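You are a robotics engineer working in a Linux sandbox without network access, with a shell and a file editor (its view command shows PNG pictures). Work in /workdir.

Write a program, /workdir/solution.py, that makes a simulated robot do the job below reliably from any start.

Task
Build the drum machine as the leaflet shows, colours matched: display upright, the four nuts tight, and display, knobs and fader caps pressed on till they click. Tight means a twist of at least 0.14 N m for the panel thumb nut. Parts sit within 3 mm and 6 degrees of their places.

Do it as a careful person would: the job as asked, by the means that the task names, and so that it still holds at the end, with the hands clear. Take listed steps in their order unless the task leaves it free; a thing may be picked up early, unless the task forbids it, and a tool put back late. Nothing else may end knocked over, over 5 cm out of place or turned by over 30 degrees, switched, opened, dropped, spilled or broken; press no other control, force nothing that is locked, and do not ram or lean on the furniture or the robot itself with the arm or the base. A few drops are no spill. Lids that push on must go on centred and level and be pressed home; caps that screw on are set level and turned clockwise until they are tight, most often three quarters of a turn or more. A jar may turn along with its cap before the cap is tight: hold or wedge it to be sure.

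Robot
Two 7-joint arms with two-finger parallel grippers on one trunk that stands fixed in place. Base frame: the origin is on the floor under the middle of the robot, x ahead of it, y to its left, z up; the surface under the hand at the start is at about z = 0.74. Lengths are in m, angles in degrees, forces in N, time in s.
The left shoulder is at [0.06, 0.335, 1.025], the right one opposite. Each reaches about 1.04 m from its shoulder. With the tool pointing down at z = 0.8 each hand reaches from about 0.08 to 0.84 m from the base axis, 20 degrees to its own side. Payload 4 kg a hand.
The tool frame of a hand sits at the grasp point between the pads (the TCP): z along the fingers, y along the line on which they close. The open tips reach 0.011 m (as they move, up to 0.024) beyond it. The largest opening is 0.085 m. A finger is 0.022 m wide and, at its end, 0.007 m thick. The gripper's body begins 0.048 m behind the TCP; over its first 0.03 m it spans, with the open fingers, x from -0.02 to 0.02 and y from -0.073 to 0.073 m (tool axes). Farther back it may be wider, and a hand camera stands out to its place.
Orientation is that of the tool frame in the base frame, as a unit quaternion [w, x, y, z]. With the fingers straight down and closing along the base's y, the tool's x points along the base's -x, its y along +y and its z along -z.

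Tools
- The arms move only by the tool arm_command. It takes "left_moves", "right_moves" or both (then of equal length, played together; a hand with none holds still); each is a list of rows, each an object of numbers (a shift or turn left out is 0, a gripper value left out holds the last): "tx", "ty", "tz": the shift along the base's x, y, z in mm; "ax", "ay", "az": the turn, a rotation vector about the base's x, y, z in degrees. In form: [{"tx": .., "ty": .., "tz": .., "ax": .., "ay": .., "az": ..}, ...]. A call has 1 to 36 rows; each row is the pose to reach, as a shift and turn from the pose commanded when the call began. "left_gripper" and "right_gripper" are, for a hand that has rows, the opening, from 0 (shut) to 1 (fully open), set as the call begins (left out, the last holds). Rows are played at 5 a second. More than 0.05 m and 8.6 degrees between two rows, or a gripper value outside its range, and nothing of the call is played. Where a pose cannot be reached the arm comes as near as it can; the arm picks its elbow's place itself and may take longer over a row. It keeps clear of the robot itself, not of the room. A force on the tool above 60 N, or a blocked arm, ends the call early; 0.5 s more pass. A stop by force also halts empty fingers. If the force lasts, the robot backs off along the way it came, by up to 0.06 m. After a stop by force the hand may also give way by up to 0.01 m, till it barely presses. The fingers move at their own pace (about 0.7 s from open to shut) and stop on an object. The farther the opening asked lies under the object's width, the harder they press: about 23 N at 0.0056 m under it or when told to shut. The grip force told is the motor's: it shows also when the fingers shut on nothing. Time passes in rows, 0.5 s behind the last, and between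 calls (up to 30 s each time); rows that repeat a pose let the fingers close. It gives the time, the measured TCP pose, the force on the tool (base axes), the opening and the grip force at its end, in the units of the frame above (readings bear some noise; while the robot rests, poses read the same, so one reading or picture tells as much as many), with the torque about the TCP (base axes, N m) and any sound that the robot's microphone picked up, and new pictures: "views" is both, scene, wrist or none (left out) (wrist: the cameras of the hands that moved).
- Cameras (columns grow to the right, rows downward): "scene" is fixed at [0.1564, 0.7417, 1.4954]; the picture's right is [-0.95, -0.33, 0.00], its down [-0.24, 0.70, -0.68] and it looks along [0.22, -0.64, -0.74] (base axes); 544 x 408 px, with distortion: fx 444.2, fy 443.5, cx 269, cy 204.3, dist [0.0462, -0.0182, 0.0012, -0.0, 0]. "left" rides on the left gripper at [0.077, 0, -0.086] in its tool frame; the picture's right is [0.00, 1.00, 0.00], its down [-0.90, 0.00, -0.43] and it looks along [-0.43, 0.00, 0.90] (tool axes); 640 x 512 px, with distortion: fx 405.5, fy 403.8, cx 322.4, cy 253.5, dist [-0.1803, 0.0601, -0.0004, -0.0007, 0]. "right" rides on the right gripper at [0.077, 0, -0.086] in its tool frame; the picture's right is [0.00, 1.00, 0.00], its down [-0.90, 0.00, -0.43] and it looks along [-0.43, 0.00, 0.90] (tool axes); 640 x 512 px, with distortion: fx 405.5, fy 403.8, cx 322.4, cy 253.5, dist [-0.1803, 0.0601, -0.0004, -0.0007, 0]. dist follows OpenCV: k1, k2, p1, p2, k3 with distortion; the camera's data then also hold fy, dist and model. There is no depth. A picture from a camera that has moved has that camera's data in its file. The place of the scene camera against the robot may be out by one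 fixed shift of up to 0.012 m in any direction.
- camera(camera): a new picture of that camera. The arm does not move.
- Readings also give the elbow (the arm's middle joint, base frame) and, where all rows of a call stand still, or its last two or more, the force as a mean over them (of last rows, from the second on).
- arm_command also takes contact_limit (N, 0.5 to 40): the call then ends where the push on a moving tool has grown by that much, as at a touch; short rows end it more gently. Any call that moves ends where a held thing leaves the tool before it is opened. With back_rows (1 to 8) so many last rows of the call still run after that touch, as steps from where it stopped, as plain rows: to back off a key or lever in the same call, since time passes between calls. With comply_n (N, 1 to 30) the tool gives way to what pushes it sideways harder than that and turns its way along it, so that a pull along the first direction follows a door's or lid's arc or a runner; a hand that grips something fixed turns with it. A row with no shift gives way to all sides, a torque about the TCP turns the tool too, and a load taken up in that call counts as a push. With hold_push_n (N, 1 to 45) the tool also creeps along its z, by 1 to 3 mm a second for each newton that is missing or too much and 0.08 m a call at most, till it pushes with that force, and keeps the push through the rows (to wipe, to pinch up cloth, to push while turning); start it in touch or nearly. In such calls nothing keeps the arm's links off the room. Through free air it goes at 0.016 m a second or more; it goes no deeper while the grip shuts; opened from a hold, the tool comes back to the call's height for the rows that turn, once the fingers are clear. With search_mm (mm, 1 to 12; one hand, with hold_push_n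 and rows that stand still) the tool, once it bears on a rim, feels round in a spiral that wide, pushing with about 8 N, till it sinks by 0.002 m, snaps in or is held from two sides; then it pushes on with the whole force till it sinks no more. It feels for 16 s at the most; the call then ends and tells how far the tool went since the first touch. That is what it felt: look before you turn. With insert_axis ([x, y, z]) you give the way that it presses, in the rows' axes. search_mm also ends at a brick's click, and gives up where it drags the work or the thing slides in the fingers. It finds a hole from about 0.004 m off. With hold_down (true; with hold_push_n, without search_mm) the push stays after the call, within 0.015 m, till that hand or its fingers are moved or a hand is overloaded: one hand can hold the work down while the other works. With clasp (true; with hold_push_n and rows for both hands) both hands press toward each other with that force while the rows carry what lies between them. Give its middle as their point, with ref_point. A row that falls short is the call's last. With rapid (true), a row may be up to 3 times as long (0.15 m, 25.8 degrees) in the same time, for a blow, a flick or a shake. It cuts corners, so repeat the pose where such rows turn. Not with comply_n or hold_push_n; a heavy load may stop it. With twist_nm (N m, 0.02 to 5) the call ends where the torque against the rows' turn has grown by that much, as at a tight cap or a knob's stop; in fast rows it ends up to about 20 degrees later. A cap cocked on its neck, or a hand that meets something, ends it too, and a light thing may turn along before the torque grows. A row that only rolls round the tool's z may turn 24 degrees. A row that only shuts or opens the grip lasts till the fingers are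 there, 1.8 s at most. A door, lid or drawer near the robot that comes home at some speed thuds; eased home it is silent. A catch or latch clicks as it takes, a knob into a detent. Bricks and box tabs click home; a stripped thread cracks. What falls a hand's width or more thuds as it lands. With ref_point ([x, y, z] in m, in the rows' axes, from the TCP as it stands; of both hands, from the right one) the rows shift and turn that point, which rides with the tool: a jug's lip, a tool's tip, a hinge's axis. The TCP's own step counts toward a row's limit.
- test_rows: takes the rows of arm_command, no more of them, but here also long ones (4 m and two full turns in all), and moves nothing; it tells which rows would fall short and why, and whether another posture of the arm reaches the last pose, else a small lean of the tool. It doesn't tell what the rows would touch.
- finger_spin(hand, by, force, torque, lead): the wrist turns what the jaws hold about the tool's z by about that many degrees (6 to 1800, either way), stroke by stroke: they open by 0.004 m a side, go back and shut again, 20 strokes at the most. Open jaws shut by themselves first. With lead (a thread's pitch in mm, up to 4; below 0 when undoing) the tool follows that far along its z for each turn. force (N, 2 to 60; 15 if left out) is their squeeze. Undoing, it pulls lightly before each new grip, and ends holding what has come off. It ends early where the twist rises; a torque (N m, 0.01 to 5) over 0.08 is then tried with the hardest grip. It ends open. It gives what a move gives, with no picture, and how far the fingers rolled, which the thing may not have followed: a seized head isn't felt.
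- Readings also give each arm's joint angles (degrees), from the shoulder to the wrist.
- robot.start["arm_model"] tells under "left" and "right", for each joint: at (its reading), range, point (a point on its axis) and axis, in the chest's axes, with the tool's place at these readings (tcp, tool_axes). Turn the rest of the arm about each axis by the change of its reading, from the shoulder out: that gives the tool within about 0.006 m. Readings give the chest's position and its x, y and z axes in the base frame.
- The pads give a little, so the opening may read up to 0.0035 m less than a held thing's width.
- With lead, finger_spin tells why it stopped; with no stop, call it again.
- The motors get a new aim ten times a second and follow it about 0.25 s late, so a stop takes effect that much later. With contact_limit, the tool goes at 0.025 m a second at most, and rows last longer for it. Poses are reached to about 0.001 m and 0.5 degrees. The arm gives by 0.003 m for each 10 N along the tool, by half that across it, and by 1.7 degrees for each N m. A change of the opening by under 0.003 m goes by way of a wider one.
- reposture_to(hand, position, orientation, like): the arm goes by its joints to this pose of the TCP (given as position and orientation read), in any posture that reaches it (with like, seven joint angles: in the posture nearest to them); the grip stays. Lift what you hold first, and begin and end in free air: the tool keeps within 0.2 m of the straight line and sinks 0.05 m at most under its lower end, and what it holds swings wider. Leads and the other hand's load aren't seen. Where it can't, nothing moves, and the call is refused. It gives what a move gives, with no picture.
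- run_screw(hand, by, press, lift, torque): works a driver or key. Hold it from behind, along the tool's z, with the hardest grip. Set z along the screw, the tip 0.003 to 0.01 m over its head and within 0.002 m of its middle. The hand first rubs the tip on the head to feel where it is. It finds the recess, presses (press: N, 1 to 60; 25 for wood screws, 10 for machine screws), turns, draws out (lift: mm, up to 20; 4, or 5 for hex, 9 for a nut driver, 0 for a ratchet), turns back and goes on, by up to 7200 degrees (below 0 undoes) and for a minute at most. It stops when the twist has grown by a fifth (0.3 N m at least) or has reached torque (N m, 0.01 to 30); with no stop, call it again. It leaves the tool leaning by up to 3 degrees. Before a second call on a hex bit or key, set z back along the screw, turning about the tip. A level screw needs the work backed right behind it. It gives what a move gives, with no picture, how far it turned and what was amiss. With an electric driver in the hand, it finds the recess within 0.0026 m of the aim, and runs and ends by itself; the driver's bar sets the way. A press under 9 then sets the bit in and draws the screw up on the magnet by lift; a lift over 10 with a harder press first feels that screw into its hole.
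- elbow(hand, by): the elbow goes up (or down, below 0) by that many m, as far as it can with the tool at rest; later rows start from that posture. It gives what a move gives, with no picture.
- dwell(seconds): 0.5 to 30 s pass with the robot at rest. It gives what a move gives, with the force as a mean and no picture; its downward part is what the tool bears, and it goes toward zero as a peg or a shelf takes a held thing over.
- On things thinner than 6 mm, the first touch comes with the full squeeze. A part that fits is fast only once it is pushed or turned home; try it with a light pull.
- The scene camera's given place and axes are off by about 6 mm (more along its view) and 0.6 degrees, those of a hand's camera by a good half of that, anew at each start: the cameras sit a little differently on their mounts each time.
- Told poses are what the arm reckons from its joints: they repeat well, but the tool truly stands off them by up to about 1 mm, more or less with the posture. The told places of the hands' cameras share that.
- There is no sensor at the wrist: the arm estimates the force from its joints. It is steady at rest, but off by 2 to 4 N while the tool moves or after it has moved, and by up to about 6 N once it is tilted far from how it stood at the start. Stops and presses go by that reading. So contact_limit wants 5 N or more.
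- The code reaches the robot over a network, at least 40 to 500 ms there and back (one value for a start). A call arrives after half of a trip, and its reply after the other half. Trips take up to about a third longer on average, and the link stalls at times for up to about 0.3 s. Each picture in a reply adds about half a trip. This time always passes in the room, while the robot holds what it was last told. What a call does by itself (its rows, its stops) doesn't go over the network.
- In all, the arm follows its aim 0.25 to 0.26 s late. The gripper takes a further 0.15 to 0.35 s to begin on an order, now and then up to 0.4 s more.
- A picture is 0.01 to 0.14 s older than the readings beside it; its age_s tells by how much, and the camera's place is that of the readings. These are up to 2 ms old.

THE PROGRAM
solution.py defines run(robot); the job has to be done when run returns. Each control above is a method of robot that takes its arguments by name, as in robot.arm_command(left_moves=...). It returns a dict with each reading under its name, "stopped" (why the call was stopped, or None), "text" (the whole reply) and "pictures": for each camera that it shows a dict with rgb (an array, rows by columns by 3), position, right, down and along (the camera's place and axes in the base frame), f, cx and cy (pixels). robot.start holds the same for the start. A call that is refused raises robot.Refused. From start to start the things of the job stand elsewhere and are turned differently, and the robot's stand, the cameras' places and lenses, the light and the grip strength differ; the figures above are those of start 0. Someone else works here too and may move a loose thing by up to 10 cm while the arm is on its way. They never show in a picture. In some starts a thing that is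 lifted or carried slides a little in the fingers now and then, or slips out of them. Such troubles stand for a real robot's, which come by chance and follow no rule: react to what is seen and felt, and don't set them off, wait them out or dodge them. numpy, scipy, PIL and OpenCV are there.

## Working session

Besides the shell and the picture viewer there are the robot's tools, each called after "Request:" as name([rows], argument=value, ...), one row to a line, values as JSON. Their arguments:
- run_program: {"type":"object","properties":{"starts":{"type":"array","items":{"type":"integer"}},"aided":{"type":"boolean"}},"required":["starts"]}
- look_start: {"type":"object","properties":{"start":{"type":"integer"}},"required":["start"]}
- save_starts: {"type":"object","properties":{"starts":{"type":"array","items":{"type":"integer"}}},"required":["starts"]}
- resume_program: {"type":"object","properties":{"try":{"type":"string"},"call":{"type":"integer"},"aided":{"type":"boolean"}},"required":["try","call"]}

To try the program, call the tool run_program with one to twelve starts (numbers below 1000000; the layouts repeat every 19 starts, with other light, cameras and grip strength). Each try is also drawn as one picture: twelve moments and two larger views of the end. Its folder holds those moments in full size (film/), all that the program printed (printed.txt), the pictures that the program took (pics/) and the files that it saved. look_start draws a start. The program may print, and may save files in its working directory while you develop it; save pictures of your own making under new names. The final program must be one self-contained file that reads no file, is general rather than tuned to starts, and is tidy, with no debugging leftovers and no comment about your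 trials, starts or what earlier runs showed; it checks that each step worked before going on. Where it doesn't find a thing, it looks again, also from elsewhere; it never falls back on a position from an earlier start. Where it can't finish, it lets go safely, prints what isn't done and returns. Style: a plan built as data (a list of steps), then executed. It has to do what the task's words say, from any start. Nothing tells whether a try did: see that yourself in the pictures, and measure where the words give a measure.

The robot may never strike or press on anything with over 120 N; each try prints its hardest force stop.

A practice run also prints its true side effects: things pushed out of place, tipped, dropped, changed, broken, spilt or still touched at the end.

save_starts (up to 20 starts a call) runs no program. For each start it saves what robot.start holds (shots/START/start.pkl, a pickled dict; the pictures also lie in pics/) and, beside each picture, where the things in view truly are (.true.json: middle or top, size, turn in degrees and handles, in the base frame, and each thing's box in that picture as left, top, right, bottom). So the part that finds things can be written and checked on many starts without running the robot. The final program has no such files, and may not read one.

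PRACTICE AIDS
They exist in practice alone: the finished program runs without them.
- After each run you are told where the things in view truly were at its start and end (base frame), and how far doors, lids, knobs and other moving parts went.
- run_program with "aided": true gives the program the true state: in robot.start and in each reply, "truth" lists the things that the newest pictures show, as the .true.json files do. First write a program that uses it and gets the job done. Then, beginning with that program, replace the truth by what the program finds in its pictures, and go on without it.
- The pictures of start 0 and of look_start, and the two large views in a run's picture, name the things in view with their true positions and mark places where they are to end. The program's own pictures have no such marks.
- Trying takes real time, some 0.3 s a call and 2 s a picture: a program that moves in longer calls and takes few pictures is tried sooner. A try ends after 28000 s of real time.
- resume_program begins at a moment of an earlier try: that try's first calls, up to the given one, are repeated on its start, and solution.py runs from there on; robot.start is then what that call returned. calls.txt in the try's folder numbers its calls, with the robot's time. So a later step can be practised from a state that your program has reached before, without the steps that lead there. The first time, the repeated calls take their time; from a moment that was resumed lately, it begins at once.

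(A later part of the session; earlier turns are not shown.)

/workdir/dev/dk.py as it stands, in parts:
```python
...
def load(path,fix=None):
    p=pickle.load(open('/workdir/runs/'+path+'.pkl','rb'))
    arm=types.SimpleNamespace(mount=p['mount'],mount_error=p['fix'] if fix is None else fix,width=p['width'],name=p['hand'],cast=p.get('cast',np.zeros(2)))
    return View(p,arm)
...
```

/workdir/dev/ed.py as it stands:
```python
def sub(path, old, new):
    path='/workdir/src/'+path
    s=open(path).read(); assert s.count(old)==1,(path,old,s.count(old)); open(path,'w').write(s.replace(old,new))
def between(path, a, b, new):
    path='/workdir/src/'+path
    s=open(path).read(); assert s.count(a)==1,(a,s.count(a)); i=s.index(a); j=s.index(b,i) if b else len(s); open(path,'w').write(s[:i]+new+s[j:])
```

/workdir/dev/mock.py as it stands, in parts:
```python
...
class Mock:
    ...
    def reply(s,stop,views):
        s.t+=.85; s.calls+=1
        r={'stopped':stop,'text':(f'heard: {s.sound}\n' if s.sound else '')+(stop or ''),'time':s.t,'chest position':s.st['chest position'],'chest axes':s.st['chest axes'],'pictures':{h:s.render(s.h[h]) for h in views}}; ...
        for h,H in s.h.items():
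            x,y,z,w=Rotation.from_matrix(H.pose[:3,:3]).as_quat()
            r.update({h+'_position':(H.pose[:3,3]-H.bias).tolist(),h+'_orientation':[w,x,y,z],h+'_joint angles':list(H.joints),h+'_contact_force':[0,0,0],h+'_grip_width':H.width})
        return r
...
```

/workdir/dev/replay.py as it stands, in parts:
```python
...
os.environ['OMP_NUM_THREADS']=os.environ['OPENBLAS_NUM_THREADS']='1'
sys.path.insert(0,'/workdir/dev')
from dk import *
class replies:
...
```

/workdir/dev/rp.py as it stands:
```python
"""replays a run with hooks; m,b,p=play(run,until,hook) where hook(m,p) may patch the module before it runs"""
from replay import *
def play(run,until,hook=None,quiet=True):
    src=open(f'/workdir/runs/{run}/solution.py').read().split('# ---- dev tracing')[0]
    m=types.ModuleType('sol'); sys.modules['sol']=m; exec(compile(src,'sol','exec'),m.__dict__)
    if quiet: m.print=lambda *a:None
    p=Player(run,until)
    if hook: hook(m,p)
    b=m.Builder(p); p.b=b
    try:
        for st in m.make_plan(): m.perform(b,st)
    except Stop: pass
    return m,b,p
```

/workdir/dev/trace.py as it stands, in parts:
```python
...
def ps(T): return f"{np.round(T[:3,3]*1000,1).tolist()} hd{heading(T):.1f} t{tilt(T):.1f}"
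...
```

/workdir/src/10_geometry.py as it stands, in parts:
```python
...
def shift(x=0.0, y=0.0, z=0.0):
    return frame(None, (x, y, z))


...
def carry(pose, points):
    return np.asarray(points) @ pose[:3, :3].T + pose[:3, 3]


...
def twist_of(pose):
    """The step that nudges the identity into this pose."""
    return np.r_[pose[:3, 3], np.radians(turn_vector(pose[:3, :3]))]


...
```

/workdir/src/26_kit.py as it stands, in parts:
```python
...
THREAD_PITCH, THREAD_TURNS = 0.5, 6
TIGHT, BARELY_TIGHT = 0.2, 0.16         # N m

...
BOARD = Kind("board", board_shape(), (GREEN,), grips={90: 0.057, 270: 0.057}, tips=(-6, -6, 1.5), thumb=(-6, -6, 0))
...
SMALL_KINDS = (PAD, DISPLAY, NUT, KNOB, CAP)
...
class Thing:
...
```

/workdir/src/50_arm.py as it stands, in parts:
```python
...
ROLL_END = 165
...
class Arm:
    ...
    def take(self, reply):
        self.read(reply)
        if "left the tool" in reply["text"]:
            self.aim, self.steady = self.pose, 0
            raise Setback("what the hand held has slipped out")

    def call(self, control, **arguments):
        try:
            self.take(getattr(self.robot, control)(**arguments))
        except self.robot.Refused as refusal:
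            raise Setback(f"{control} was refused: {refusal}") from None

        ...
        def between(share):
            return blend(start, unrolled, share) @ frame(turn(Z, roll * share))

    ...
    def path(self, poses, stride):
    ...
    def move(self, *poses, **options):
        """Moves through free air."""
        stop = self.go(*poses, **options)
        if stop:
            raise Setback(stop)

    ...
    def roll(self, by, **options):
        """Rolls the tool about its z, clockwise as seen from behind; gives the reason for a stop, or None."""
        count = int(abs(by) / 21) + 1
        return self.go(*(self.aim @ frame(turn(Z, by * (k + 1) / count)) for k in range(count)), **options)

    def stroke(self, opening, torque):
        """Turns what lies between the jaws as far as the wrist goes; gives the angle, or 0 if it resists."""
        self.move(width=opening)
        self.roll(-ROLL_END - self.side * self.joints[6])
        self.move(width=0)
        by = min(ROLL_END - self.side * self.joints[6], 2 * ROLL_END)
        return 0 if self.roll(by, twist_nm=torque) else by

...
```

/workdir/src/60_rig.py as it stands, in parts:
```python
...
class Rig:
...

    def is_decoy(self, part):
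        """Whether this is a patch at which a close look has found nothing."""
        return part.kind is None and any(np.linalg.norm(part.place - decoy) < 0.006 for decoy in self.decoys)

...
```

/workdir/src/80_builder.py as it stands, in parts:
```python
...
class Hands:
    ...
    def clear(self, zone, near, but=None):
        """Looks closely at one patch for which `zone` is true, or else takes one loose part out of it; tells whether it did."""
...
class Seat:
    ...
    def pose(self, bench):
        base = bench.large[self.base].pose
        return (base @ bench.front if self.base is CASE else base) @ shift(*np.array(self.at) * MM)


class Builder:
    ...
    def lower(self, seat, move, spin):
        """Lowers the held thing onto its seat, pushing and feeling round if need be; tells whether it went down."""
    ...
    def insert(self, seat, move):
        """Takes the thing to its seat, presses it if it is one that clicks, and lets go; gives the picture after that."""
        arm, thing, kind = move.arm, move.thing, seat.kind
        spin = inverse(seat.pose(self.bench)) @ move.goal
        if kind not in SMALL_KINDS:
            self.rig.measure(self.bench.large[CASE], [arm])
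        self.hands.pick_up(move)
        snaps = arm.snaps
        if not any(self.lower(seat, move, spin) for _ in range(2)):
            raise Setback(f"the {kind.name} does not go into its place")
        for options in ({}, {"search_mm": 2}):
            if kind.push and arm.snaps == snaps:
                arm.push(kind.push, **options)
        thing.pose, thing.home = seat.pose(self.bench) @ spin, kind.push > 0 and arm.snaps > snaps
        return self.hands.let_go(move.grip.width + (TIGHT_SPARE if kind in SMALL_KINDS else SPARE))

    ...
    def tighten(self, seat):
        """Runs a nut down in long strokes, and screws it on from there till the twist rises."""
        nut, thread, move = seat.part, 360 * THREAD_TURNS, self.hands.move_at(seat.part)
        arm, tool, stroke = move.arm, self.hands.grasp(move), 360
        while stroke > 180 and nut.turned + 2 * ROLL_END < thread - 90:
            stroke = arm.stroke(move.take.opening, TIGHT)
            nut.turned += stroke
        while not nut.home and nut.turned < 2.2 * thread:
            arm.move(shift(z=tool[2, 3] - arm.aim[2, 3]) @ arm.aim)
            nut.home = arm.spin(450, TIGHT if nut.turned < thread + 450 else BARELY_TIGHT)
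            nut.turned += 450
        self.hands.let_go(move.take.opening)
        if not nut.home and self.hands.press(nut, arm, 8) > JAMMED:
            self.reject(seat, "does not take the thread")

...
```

```bash
cd /workdir/dev; cat > /tmp/t.py <<'E'
import sys; sys.path.insert(0,'/workdir/dev')
from replay import *
r=replies('021_start22').all[365]; print({k:v for k,v in r.items() if not k.startswith(('left','right','chest'))})
E
python3 /tmp/t.py; grep -h "finger_sp" ../runs/02[01]*/log.txt | sed 's/\[\([0-9]* #[0-9]*\)\] *finger_sp \(left\|right\) .* w /\1 \2 /' | cut -c1-120 | tail -42; grep -n "spin" exp*.py | head -20
```

```text
{'stopped': 'the twist at the wrist rose to the torque asked for', 'text': 'time: 1268.3\nleft_position: [0.5374, -0.1024, 0.8032]\nleft_orientation: [-0.004, 0.774, -0.633, -0.004]\nleft_contact_force: [1.2, 1.7, 2.0]\nleft_mean force: [1.07, 1.67, 2.05]\nleft_ft_torque: [-0.37, 0.17, -0.03]\nleft_grip_width: 0.0284\nleft_finger_force: 0.0\nleft_joint angles: [33.5, 61.0, -22.8, 55.0, 21.9, 68.0, 24.8]\nleft_elbow: [0.3691, 0.132, 1.2309]\nright_position: [0.3007, -0.5804, 1.03]\nright_orientation: [0.0, 0.924, -0.384, 0.001]\nright_contact_force: [-0.6, -0.6, -1.3]\nright_mean force: [-0.43, -0.69, -1.36]\nright_ft_torque: [0.15, -0.07, 0.02]\nright_grip_width: 0.0852\nright_finger_force: 0.0\nright_joint angles: [19.0, 31.1, 99.5, 104.0, -30.9, 82.8, 41.2]\nright_elbow: [0.275, -0.2701, 1.3819]\nchest position: [0.0002, 0.0, 1.0248]\nchest axes: [[1.0, 0.0, 0.0], [0.0, 1.0, 0.0], [0.0, 0.0, 1.0]]\nfingers rolled: 233.0\nstrokes: 4\nstopped: the twist at the wrist rose to the torque asked for', 'time': 1268.3, 'fingers rolled': 233.0, 'strokes': 4, 'pictures': {}}
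1604 #333 right 0.0293 ['fingers rolled: 900.0', 'strokes: 6']
1667 #334 right 0.0284 ['fingers rolled: 880.0', 'strokes: 6']
1719 #335 right 0.0284 ['fingers rolled: 429.0', 'strokes: 5', 'stopped: the twist at the wrist rose to the torque asked
631 #194 left 0.0297 ['fingers rolled: 900.0', 'strokes: 6']
703 #195 left 0.0297 ['fingers rolled: 900.0', 'strokes: 6']
753 #196 left 0.0304 ['fingers rolled: 394.0', 'strokes: 5', 'stopped: the twist at the wrist rose to the torque asked f
872 #252 left 0.0304 ['fingers rolled: 410.0', 'strokes: 5', 'stopped: the twist at the wrist rose to the torque asked f
1092 #317 left 0.0308 ['fingers rolled: 416.0', 'strokes: 4', 'stopped: the twist at the wrist rose to the torque asked 
1268 #365 left 0.0284 ['fingers rolled: 233.0', 'strokes: 4', 'stopped: the twist at the wrist rose to the torque asked 
1913 #519 right 0.0296 ['fingers rolled: 450.0', 'strokes: 4']
1927 #521 right 0.0288 ['fingers rolled: 12.0', 'strokes: 2', 'stopped: the twist at the wrist rose to the torque asked 
1031 #298 right 0.0291 ['fingers rolled: 450.0', 'strokes: 3']
1075 #300 right 0.0284 ['fingers rolled: 450.0', 'strokes: 4']
1111 #302 right 0.0284 ['fingers rolled: 450.0', 'strokes: 4']
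1156 #304 right 0.0284 ['fingers rolled: 450.0', 'strokes: 4']
1198 #306 right 0.0284 ['fingers rolled: 373.0', 'strokes: 5', 'stopped: the twist at the wrist rose to the torque asked
1400 #351 right 0.0296 ['fingers rolled: 391.0', 'strokes: 5', 'stopped: the twist at the wrist rose to the torque asked
1514 #381 left 0.0291 ['fingers rolled: 450.0', 'strokes: 4']
1550 #383 left 0.03 ['fingers rolled: 450.0', 'strokes: 4']
1594 #385 left 0.0296 ['fingers rolled: 450.0', 'strokes: 4']
1622 #387 left 0.0288 ['fingers rolled: 153.0', 'strokes: 4', 'stopped: the twist at the wrist rose to the torque asked 
1725 #416 left 0.0284 ['fingers rolled: 450.0', 'strokes: 4']
1760 #418 left 0.0284 ['fingers rolled: 450.0', 'strokes: 4']
1806 #420 left 0.0288 ['fingers rolled: 450.0', 'strokes: 4']
1836 #422 left 0.0288 ['fingers rolled: 223.0', 'strokes: 4', 'stopped: the twist at the wrist rose to the torque asked 
761 #208 left 0.0296 ['fingers rolled: 450.0', 'strokes: 4']
780 #210 left 0.0288 ['fingers rolled: 149.0', 'strokes: 3', 'stopped: the twist at the wrist rose to the torque asked f
870 #231 left 0.0284 ['fingers rolled: 450.0', 'strokes: 4']
906 #233 left 0.0284 ['fingers rolled: 450.0', 'strokes: 4']
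951 #235 left 0.0284 ['fingers rolled: 450.0', 'strokes: 4']
987 #237 left 0.0284 ['fingers rolled: 450.0', 'strokes: 4']
1026 #239 left 0.0288 ['fingers rolled: 273.0', 'strokes: 4', 'stopped: the twist at the wrist rose to the torque asked 
1159 #276 left 0.0284 ['fingers rolled: 450.0', 'strokes: 3']
1205 #278 left 0.0284 ['fingers rolled: 450.0', 'strokes: 4']
1235 #280 left 0.0288 ['fingers rolled: 178.0', 'strokes: 4', 'stopped: the twist at the wrist rose to the torque asked 
1485 #342 right 0.0284 ['fingers rolled: 283.0', 'strokes: 4', 'stopped: the twist at the wrist rose to the torque asked
1007 #309 left 0.0291 ['fingers rolled: 450.0', 'strokes: 4']
1043 #311 left 0.0291 ['fingers rolled: 450.0', 'strokes: 4']
1071 #313 left 0.0284 ['fingers rolled: 138.0', 'strokes: 3', 'stopped: the twist at the wrist rose to the torque asked 
1242 #364 left 0.0284 ['fingers rolled: 204.0', 'strokes: 4', 'stopped: the twist at the wrist rose to the torque asked 
1399 #409 left 0.0304 ['fingers rolled: 401.0', 'strokes: 4', 'stopped: the twist at the wrist rose to the torque asked 
1617 #471 right 0.0284 ['fingers rolled: 231.0', 'strokes: 4', 'stopped: the twist at the wrist rose to the torque asked
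exp4.py:44:def spin(arm,**kw):
exp4.py:45:    arm.read(arm.robot.finger_spin(hand=arm.name,**kw)); arm.aim,arm.steady=arm.pose,0; say(f'  spin {kw}',arm); print('    j7',arm.joints[6])
exp4.py:54:    spin(R,by=360,force=15,torque=.2,lead=.8); print(np.round((inverse(seat)@R.pose@inverse(g))[:3,3]/MM,1))
exp4.py:56:    spin(R,by=1080,force=15,torque=.2,lead=.8); print(np.round((inverse(seat)@R.pose@inverse(g))[:3,3]/MM,1))
exp5.py:44:def spin(arm,**kw):
exp5.py:45:    arm.read(arm.robot.finger_spin(hand=arm.name,**kw)); arm.aim,arm.steady=arm.pose,0; say(f'  spin {kw}',arm)
exp5.py:54:        spin(R,by=90,force=25,torque=tq,lead=.5); nut()
```

```bash
cd /workdir/dev; python3 - <<'E'
from ed import *
between('50_arm.py','    def stroke(self',None,'''    def stroke(self, opening):
        """Turns what lies between the jaws as far as the wrist goes; gives the angle, or 0 if it resists."""
        self.move(width=opening)
        self.roll(-ROLL_END - self.side * self.joints[6])
        self.move(width=0)
        by = min(ROLL_END - self.side * self.joints[6], 2 * ROLL_END)
        return 0 if self.roll(by, twist_nm=STIFF) else by

    def spin(self, by, torque):
        """Screws on what lies between the jaws; gives the angle, and whether the twist rose to the torque."""
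        self.call("finger_spin", hand=self.name, by=by, force=25, torque=torque, lead=THREAD_PITCH)
        self.aim, self.steady = self.pose, 0
        return abs(self.reply.get("fingers rolled", by)), "twist" in (self.reply["stopped"] or "")
''')
sub('26_kit.py','TIGHT, BARELY_TIGHT = 0.2, 0.16         # N m','STIFF, TIGHT, BARELY_TIGHT = 0.35, 0.2, 0.16    # N m')
sub('80_builder.py','arm.stroke(move.take.opening, TIGHT)','arm.stroke(move.take.opening)')
sub('80_builder.py','''            nut.home = arm.spin(450, TIGHT if nut.turned < thread + 450 else BARELY_TIGHT)
            nut.turned += 450
''','''            stroke, resists = arm.spin(450, TIGHT if nut.turned < thread + 450 else BARELY_TIGHT)
            nut.turned += max(stroke, 60)
            nut.home = resists and (nut.turned > thread - 100 or stroke < 60)
''')
sub('60_rig.py','''        """Whether this is a patch at which a close look has found nothing."""
        return part.kind is None and any(np.linalg.norm(part.place - decoy) < 0.006 for decoy in self.decoys)''','''        """Whether this is a patch at which close looks from all sides have found nothing."""
        return part.kind is None and sum(np.linalg.norm(part.place - decoy) < 0.008 for decoy in self.decoys) > 1''')
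sub('80_builder.py','''        if not any(self.lower(seat, move, spin) for _ in range(2)):
''','''        if not any(self.lower(seat, move, spin) for _ in range(2)):
            if kind in SMALL_KINDS:
                self.rig.suspect(carry(seat.pose(self.bench), kind.middle), thing)
''')
sub('60_rig.py','''    def is_decoy(self, part):''','''    def suspect(self, place, like):
        """Notes that a part like this one may be at the place, unseen so far."""
        self.decoys.clear()
        self.bench.parts.append(Thing(None, shift(*place), like.colour, like.breadth))

    def is_decoy(self, part):''')
E
sed -n 62,125p ../runs/021_start22/log.txt | cut -c1-200; cat conv.py mc.py
```

```text
[294 #88]     lowered True [0.1, 0.3, 0.3] hd0.2 t0.0 F[0.5, 0.9, 2.7]
[298 #90]     looks_seated>deck s0.78 [-0.2, -0.3, -0.1] hd0.0 t0.0
[298 #90]     looks_seated s0.84 [0.3, -0.7, -1.6] hd0.3 t0.0
[298 #90] STEP fit the front orange pad
[307 #92]     seen 2v at [346, 220, 749]: 1.55 e0.56 orange pad [346, 220, 755] t18 | 1.19 e0.23 orange pad [347, 220, 754] t4
[307 #92]   plan orange pad [346, 220, 755] t18: right seat cost2.5 w0.026/0.034 lean18
[320 #94]     confirm s0.33 [-0.5, 0.0, 0.2] hd0.1 t0.0
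[325 #96]     grasped w0.026
[330 #98] !! SETBACK the pad has slid in the fingers
[347 #105]     seen 2v at [412, 74, 759]: 1.64 e0.70 orange pad [413, 77, 757] t0 | 1.57 e0.64 orange pad [413, 77, 758] t1
[347 #105]   plan orange pad [413, 77, 757] t0: right seat cost1.6 w0.026/0.034 lean0
[350 #106]     confirm s0.73 [0.0, 0.1, -0.0] hd-0.4 t0.0
[355 #108]     grasped w0.026
[359 #110]     in hand [0.1, -0.2, 0.2] hd-0.0 t0.0
[359 #110]     confirm>deck s0.65 [-1.6, -1.8, -2.6] hd0.2 t0.0
[362 #111]     lowered True [0.2, -0.2, -0.1] hd0.1 t0.2 F[-0.2, 0.0, -0.2]
[365 #113]     looks_seated>deck s0.67 [-0.0, -0.2, -0.2] hd0.0 t0.0
[365 #113]     looks_seated s0.72 [0.5, -0.8, -1.5] hd0.4 t0.0
[365 #113] STEP fit the front yellow pad
[378 #116]     seen 2v at [382, 299, 757]: 1.61 e0.59 yellow pad [382, 298, 760] t1 | 1.49 e0.48 yellow pad [382, 299, 760] t3
[378 #116]   plan yellow pad [382, 298, 760] t0: left seat cost1.8 w0.026/0.034 lean0
[385 #118]     reposture left  [381.2, 298.1, 896.4] F [-0.3, 0.8, 0.7] w 0.0848 []
[387 #119]     confirm s0.60 [0.1, 0.3, -0.0] hd-0.4 t0.0
[392 #121]     grasped w0.026
[397 #123]     in hand [-0.2, -0.1, -0.1] hd0.0 t0.0
[397 #123]     confirm>deck s0.77 [1.7, 1.9, 2.2] hd-0.2 t0.0
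[400 #124]     lowered True [0.4, 0.1, 1.1] hd0.2 t0.3 F[0.4, 1.5, 4.1]
[403 #126]     looks_seated>deck s0.82 [-0.1, 0.1, -0.1] hd-0.0 t0.0
[403 #126]     looks_seated s0.68 [-0.3, 0.2, -0.3] hd0.3 t0.0
[403 #126] STEP fit the display
[419 #129]     seen 2v at [340, 106, 749]: 1.54 e0.40  display [338, 108, 750] t175 | 1.46 e0.65  display [340, 108, 748] t89
[423 #130]     seen 3v at [340, 106, 749]: 1.50 e0.37  display [339, 108, 750] t166 | 1.47 e0.60  display [339, 108, 748] t89
[423 #130]   plan  display [339, 108, 750] t166: right stage [404.6, 42.3, 766.9] hd150.0 t90.0 cost0.8 w0.022/0.030 lean45
[431 #132]     reposture right  [316.6, 142.6, 899.9] F [-2.1, 1.0, 0.2] w 0.0852 []
[433 #133]     confirm s0.16 [1.4, 0.3, 0.1] hd1.0 t0.2
[433 #133] !! SETBACK the display is not where it was
[442 #135]     seen 2v at [339, 108, 750]: 1.51 e0.53  display [340, 108, 749] t90 | 1.39 e0.55  display [340, 108, 749] t89
[447 #136]     seen 3v at [339, 108, 750]: 1.44 e0.57  display [340, 108, 748] t90 | 1.36 e0.55  display [340, 108, 749] t89
[447 #136]   plan  display [340, 108, 748] t90: right stage [407.7, 45.4, 760.1] hd30.0 t90.0 cost0.8 w0.017/0.025 lean1
[455 #137]     confirm s0.56 [0.8, -0.0, 0.3] hd-0.0 t0.5
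[460 #139]     grasped w0.0176
[479 #146]     seen 2v at [412, 38, 760]: 1.40 e0.62  display [412, 37, 756] t89 | 1.29 e0.57  display [412, 37, 757] t90
[483 #147]     seen 3v at [412, 38, 760]: 1.41 e0.57  display [412, 37, 757] t88 | 1.41 e0.56  display [412, 37, 757] t89
[483 #147]   plan  display [412, 37, 757] t88: right stage [407.7, 21.4, 760.1] hd30.0 t90.0 cost0.1 w0.036/0.044 lean2
[488 #148]     confirm s0.55 [-0.4, 0.0, -0.5] hd0.0 t0.4
[493 #150]     grasped w0.036
[511 #157]     seen 2v at [412, 14, 760]: 1.53 e0.65  display [412, 14, 757] t88 | 1.53 e0.67  display [412, 13, 757] t89
[515 #158]     seen 3v at [412, 14, 760]: 1.45 e0.61  display [412, 14, 757] t90 | 1.34 e0.60  display [412, 14, 757] t90
[515 #158]   plan  display [412, 14, 757] t90: left stage [404.6, 10.3, 760.1] hd60.0 t90.0 cost0.9 w0.036/0.044 lean1
[532 #161]     confirm s0.72 [0.7, 0.0, -0.5] hd-0.0 t0.7
[536 #163]     grasped w0.036
[564 #171]     seen 2v at [412, 6, 760]: 1.52 e0.59  display [412, 6, 758] t89 | 1.51 e0.43  display [410, 7, 759] t177
[569 #172]     seen 3v at [412, 6, 760]: 1.42 e0.54  display [412, 6, 757] t91 | 1.42 e0.54  display [412, 6, 757] t91
[569 #172]   plan  display [412, 6, 757] t91: right stage [412.0, 2.0, 752.8] hd30.0 t0.0 cost2.5 w0.036/0.040 lean46
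[579 #174]     confirm s0.55 [-0.5, -0.0, -1.2] hd-0.0 t0.5
[584 #176]     grasped w0.036
[604 #183]     seen 2v at [412, 2, 761]: 1.61 e0.61  display [412, 2, 755] t2 | 1.39 e0.49  display [411, 2, 754] t2
[604 #183]   plan  display [412, 2, 755] t0: right seat cost0.4 w0.022/0.030 lean0
[608 #184]     confirm s0.67 [-0.3, -0.2, -0.0] hd0.7 t0.0
[613 #186]     grasped w0.022
[620 #188]     in hand [0.1, -0.2, -0.1] hd-0.0 t0.0
[620 #188]     confirm>deck s0.69 [-0.1, -1.5, -2.0] hd0.2 t0.0
[625 #190]     arm_comma right {'hold_push_n': 10} [661.5, -69.4, 793.1] F [-4.8, -0.3, 9.8] w 0.022 []
[625 #190]     lowered True [-0.8, 0.2, 3.4] hd-0.0 t0.3 F[-4.8, -0.3, 9.8]
from replay import *
import time
KINDS={k.name:k for k in SMALL_KINDS+(CASE,BOARD,PANEL,MAT)}
def convert(run,until):
    m,b,p=state(run,until)
    class Rb: start=p.start
    rig=Rig(Rb); B,O=rig.bench,b.bench
    def th(t): return Thing(KINDS[t.kind.name] if t.kind else None,t.pose,t.colour,t.breadth,t.fitted,t.home)
    B.mat,B.ends,B.clutter=th(O.mat),O.ends,O.clutter
    B.large={KINDS[k.name]:th(t) for k,t in O.large.items()}; B.rests={KINDS[k.name]:Thing(RAILS[KINDS[k.name]],t.pose) for k,t in O.rests.items()}
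    B.parts=[th(t) for t in O.parts]
    rig.parked={rig.arms[1]}
    return rig
if __name__=='__main__':
    for run,n in (('020_start3',int(sys.argv[1])),('020_start8',int(sys.argv[2])),('020_start10',283),('020_start0',60)):
        rig=convert(run,n); B=rig.bench
        def d(t): return (t.kind and t.kind.name,t.pose,t.colour,t.breadth,t.fitted,t.home)
        pickle.dump(dict(mat=d(B.mat),ends=B.ends,clutter=B.clutter,large=[d(t) for t in B.large.values()],rests={k.name:t.pose for k,t in B.rests.items()},parts=[d(t) for t in B.parts]),open(f'/workdir/dev/bench_{run}.pkl','wb'))
"""planner Monte-Carlo"""
import sys; sys.path.insert(0,'/workdir/dev')
from mock import *
KINDS={k.name:k for k in SMALL_KINDS+(CASE,BOARD,PANEL,MAT)}
def ps(T): return f"{np.round(T[:3,3]*1000).astype(int).tolist()} t{tilt(T):.0f}"
def loadrig(run):
    w=pickle.load(open(f'/workdir/dev/bench_{run}.pkl','rb')); rig=Rig(types.SimpleNamespace(start=pickle.load(open('/workdir/shots/0/start.pkl','rb')))); B=rig.bench
    def th(t): return Thing(KINDS.get(t[0]),*t[1:])
    B.mat,B.ends,B.clutter=th(w['mat']),w['ends'],w['clutter']; B.large={KINDS[t[0]]:th(t) for t in w['large']}; B.rests={KINDS[k]:Thing(RAILS[KINDS[k]],p) for k,p in w['rests'].items()}; B.parts=[th(t) for t in w['parts']]; rig.parked={rig.arms[1]}
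    return rig
def chain(rig,thing,seat,verbose=True):
    out=[]; start=thing.pose
    for n in range(5):
        t=time.time(); m=Planner(rig,thing).next_move(seat); bold=''
        if m is None: m=Planner(rig,thing,bold=True).next_move(seat); bold='B'
        if m is None: out.append(f'NONE({time.time()-t:.1f}s)'); break
        out.append(f"{bold}{m.arm.name[0]} lean{lean_of(thing.pose@m.grip.pose):.0f}>"+('seat' if m.seating else f"{lean_of(m.goal@m.grip.pose):.0f} {ps(m.goal)}")+f"({time.time()-t:.1f}s)")
        if m.seating: break
        low=carry(m.goal,thing.kind.shape.corners)[:,2].min(); thing.pose=squared_up(thing.kind,shift(z=rig.bench.mat.pose[2,3]-low)@m.goal)
    thing.pose=start
    return out
if __name__=='__main__':
    for run,kind,base,at in (('020_start3',NUT,PANEL,(-112,-72,0)),('020_start8',PAD,BOARD,(16,-50,0)),('020_start10',NUT,PANEL,(112,72,0))):
        rig=loadrig(run); B=rig.bench
        for p in B.parts:
            if p.kind is kind and not p.fitted: print(run,ps(p.pose),chain(rig,p,B.large[base].pose@shift(*np.array(at)*MM)))
        print([(p.kind and p.kind.name,np.round(p.place*1e3).astype(int).tolist()) for p in B.parts if not p.fitted])
```

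```bash
cd /workdir/dev; cat > t_cal.py <<'E'
from rp import *
out={}
for run in sys.argv[1:]:
    got=[]
    def hook(m,p):
        f=m.calibrate
        def g(arm,views,shape,poses):
            T=f(arm,views,shape,poses); kind='board' if shape is m.BOARD.shape else 'panel'
            got.append(dict(hand=arm.name,kind=kind,poses=poses,T=T,mount=arm.mount,err=arm.mount_error,cast=arm.cast,views=[(v.rgb,v.lens,v.dist,v.told) for v in views]))
            print(run,arm.name,kind,ps(T),np.round(twist_of(arm.mount_error)*[1e3,1e3,1e3,57.3,57.3,57.3],1),flush=True)
            if len(got)==2: raise Stop
            return T
        m.calibrate=g
    play(run,200,hook); pickle.dump(got,open(f'/workdir/dev/cal_{run}.pkl','wb'))
E
ls ../runs | grep -E '^02[01]' | xargs -n4 -P2 python3 t_cal.py | sort
for r in ../runs/02[01]*; do echo $r; grep -A1 "seen .v" $r/log.txt | grep -E "plan .*(pad|knob|cap|nut) .* t0: (left|right)" | awk '{h=($0~/: left/)?"L":"R"; match($0,/(pad|knob|cap|nut) \[[^]]*\]/); s=substr($0,RSTART,RLENGTH); n=split(s,a,/[ \],\[]+/); printf "%s:%s%s ",h,substr(a[1],1,1),a[4]} END{print ""}'; done; python3 - <<'E'
import json,glob
for s in (0,3,8,10):
    t=json.load(open(glob.glob(f'/workdir/shots/{s}/pics/*scene*.true.json')[0]))
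    print([ (x.get('name'),x.get('middle',x.get('top')),x.get('size')) for x in (t if isinstance(t,list) else t['things']) if any(w in x.get('name','') for w in ('board','panel','mat','rail'))][:6])
E
```

```text
020_start0 left board [550.66 329.83 763.49] hd -89.95 tilt 0.13 [ 1.9 -2.4  1.1 -0.4  0.2  0. ]
020_start0 right panel [ 547.23 -249.41  764.32] hd -90.37 tilt 0.19 [-0.9  1.4  0.8 -0.1 -0.   0.3]
020_start10 left board [700.23 280.34 762.39] hd -89.46 tilt 0.19 [ 2.4  1.   4.2 -0.4 -0.2 -0.2]
020_start10 right panel [ 696.97 -299.84  763.14] hd -90.05 tilt 0.10 [-2.4 -0.9  2.2  0.5 -0.1  0.3]
020_start3 left board [600.67 280.75 762.52] hd -89.96 tilt 0.17 [ 1.9  2.1 -1.  -0.1  0.2  0.1]
020_start3 right panel [ 596.8  -299.44  763.18] hd -90.16 tilt 0.16 [ 0.6 -0.1 -3.5  0.  -0.1  0.3]
020_start8 left board [599.54 429.71 762.87] hd -90.47 tilt 0.13 [ 2.8  0.6  3.4  0.4 -0.3 -0.1]
020_start8 right panel [ 598.63 -150.19  763.22] hd -89.79 tilt 0.19 [ 1.2 -1.6 -1.  -0.2  0.2 -0.2]
021_start22 left board [601.6  279.55 763.11] hd -90.06 tilt 0.10 [-2.3 -1.3  0.6 -0.2  0.3 -0.1]
021_start22 right panel [ 596.63 -299.    761.62] hd -89.83 tilt 0.07 [ 0.2  1.9 -6.6  0.2 -0.3 -0.3]
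021_start27 left board [599.73 429.86 762.39] hd -89.65 tilt 0.10 [-0.6 -1.1  2.5 -0.3  0.3 -0. ]
021_start27 right panel [ 596.44 -151.01  763.96] hd -89.99 tilt 0.05 [-0.9  0.   0.4  0.1 -0.2  0.1]
021_start34 left board [550.5  380.67 762.92] hd -89.83 tilt 0.11 [-2.6 -1.2 -4.   0.   0.1 -0.1]
021_start34 right panel [ 546.08 -200.42  763.98] hd -89.60 tilt 0.14 [ 2.7 -1.6 -2.2  0.2 -0.2 -0.5]
021_start36 left board [550.17 379.32 762.7 ] hd -90.07 tilt 0.07 [ 0.4  0.7 -2.2 -0.2 -0.3  0.2]
021_start36 right panel [ 547.41 -199.36  764.48] hd -90.12 tilt 0.04 [ 0.9 -1.2 -5.5  0.3  0.1 -0.1]
../runs/020_start0
L:p760 L:p760 L:p760 L:p760 L:p760 L:p760 L:p760 L:n755 L:n746 L:n755 L:n755 L:k758 
../runs/020_start10
L:p759 L:p759 L:p759 L:p759 L:p759 L:n754 L:n754 L:n754 L:n745 R:n755 R:k758 L:k757 R:k749 R:k758 R:c756 R:c747 R:c756 
../runs/020_start3
L:p759 L:p759 L:p759 L:p759 L:p759 L:p759 L:n745 
../runs/020_start8
L:p759 L:p760 L:p760 L:p758 L:p751 
../runs/021_start22
L:p760 L:p759 L:p759 L:p760 L:p760 R:p757 L:p760 L:n746 L:n755 L:n755 R:n744 L:c785 L:c786 
../runs/021_start27
L:p759 L:p759 L:p759 L:p750 L:p760 R:n746 R:n755 L:n754 L:n754 L:k757 L:k748 L:k757 L:c756 L:c747 L:c756 
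../runs/021_start34
L:p759 R:p760 L:p751 L:n755 L:n755 L:n746 R:n755 L:k749 L:k758 L:k758 L:k758 
../runs/021_start36
L:p759 L:p759 L:p759 L:p759 L:p759 L:p750 L:p751 L:p751 L:p750 L:p759 R:n745 R:n746 L:n755 L:n755 L:n755 R:n756 L:k748 L:k757 L:k749 L:k749 L:k757 L:c756 L:c756 
[('drum circuit board', None, [0.24, 0.16, 0.03]), ('drum machine panel', None, [0.25, 0.17, 0.032]), ('panel thumb nut', None, [0.02, 0.02, 0.013]), ('panel thumb nut', None, [0.02, 0.02, 0.013]), ('panel thumb nut', None, [0.02, 0.02, 0.013]), ('panel thumb nut', None, [0.02, 0.02, 0.013])]
[('drum circuit board', None, [0.24, 0.16, 0.03]), ('drum machine panel', None, [0.25, 0.17, 0.032]), ('panel thumb nut', None, [0.02, 0.02, 0.013]), ('panel thumb nut', None, [0.02, 0.02, 0.013]), ('panel thumb nut', None, [0.02, 0.02, 0.013]), ('panel thumb nut', None, [0.02, 0.02, 0.013])]
[('drum circuit board', None, [0.24, 0.16, 0.03]), ('drum machine panel', None, [0.25, 0.17, 0.032]), ('panel thumb nut', None, [0.02, 0.02, 0.013]), ('panel thumb nut', None, [0.02, 0.02, 0.013]), ('panel thumb nut', None, [0.02, 0.02, 0.013]), ('panel thumb nut', None, [0.02, 0.02, 0.013])]
[('drum circuit board', None, [0.24, 0.16, 0.03]), ('drum machine panel', None, [0.25, 0.17, 0.032]), ('panel thumb nut', None, [0.02, 0.02, 0.013]), ('panel thumb nut', None, [0.02, 0.02, 0.013]), ('panel thumb nut', None, [0.02, 0.02, 0.013]), ('panel thumb nut', None, [0.02, 0.02, 0.013])]
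```

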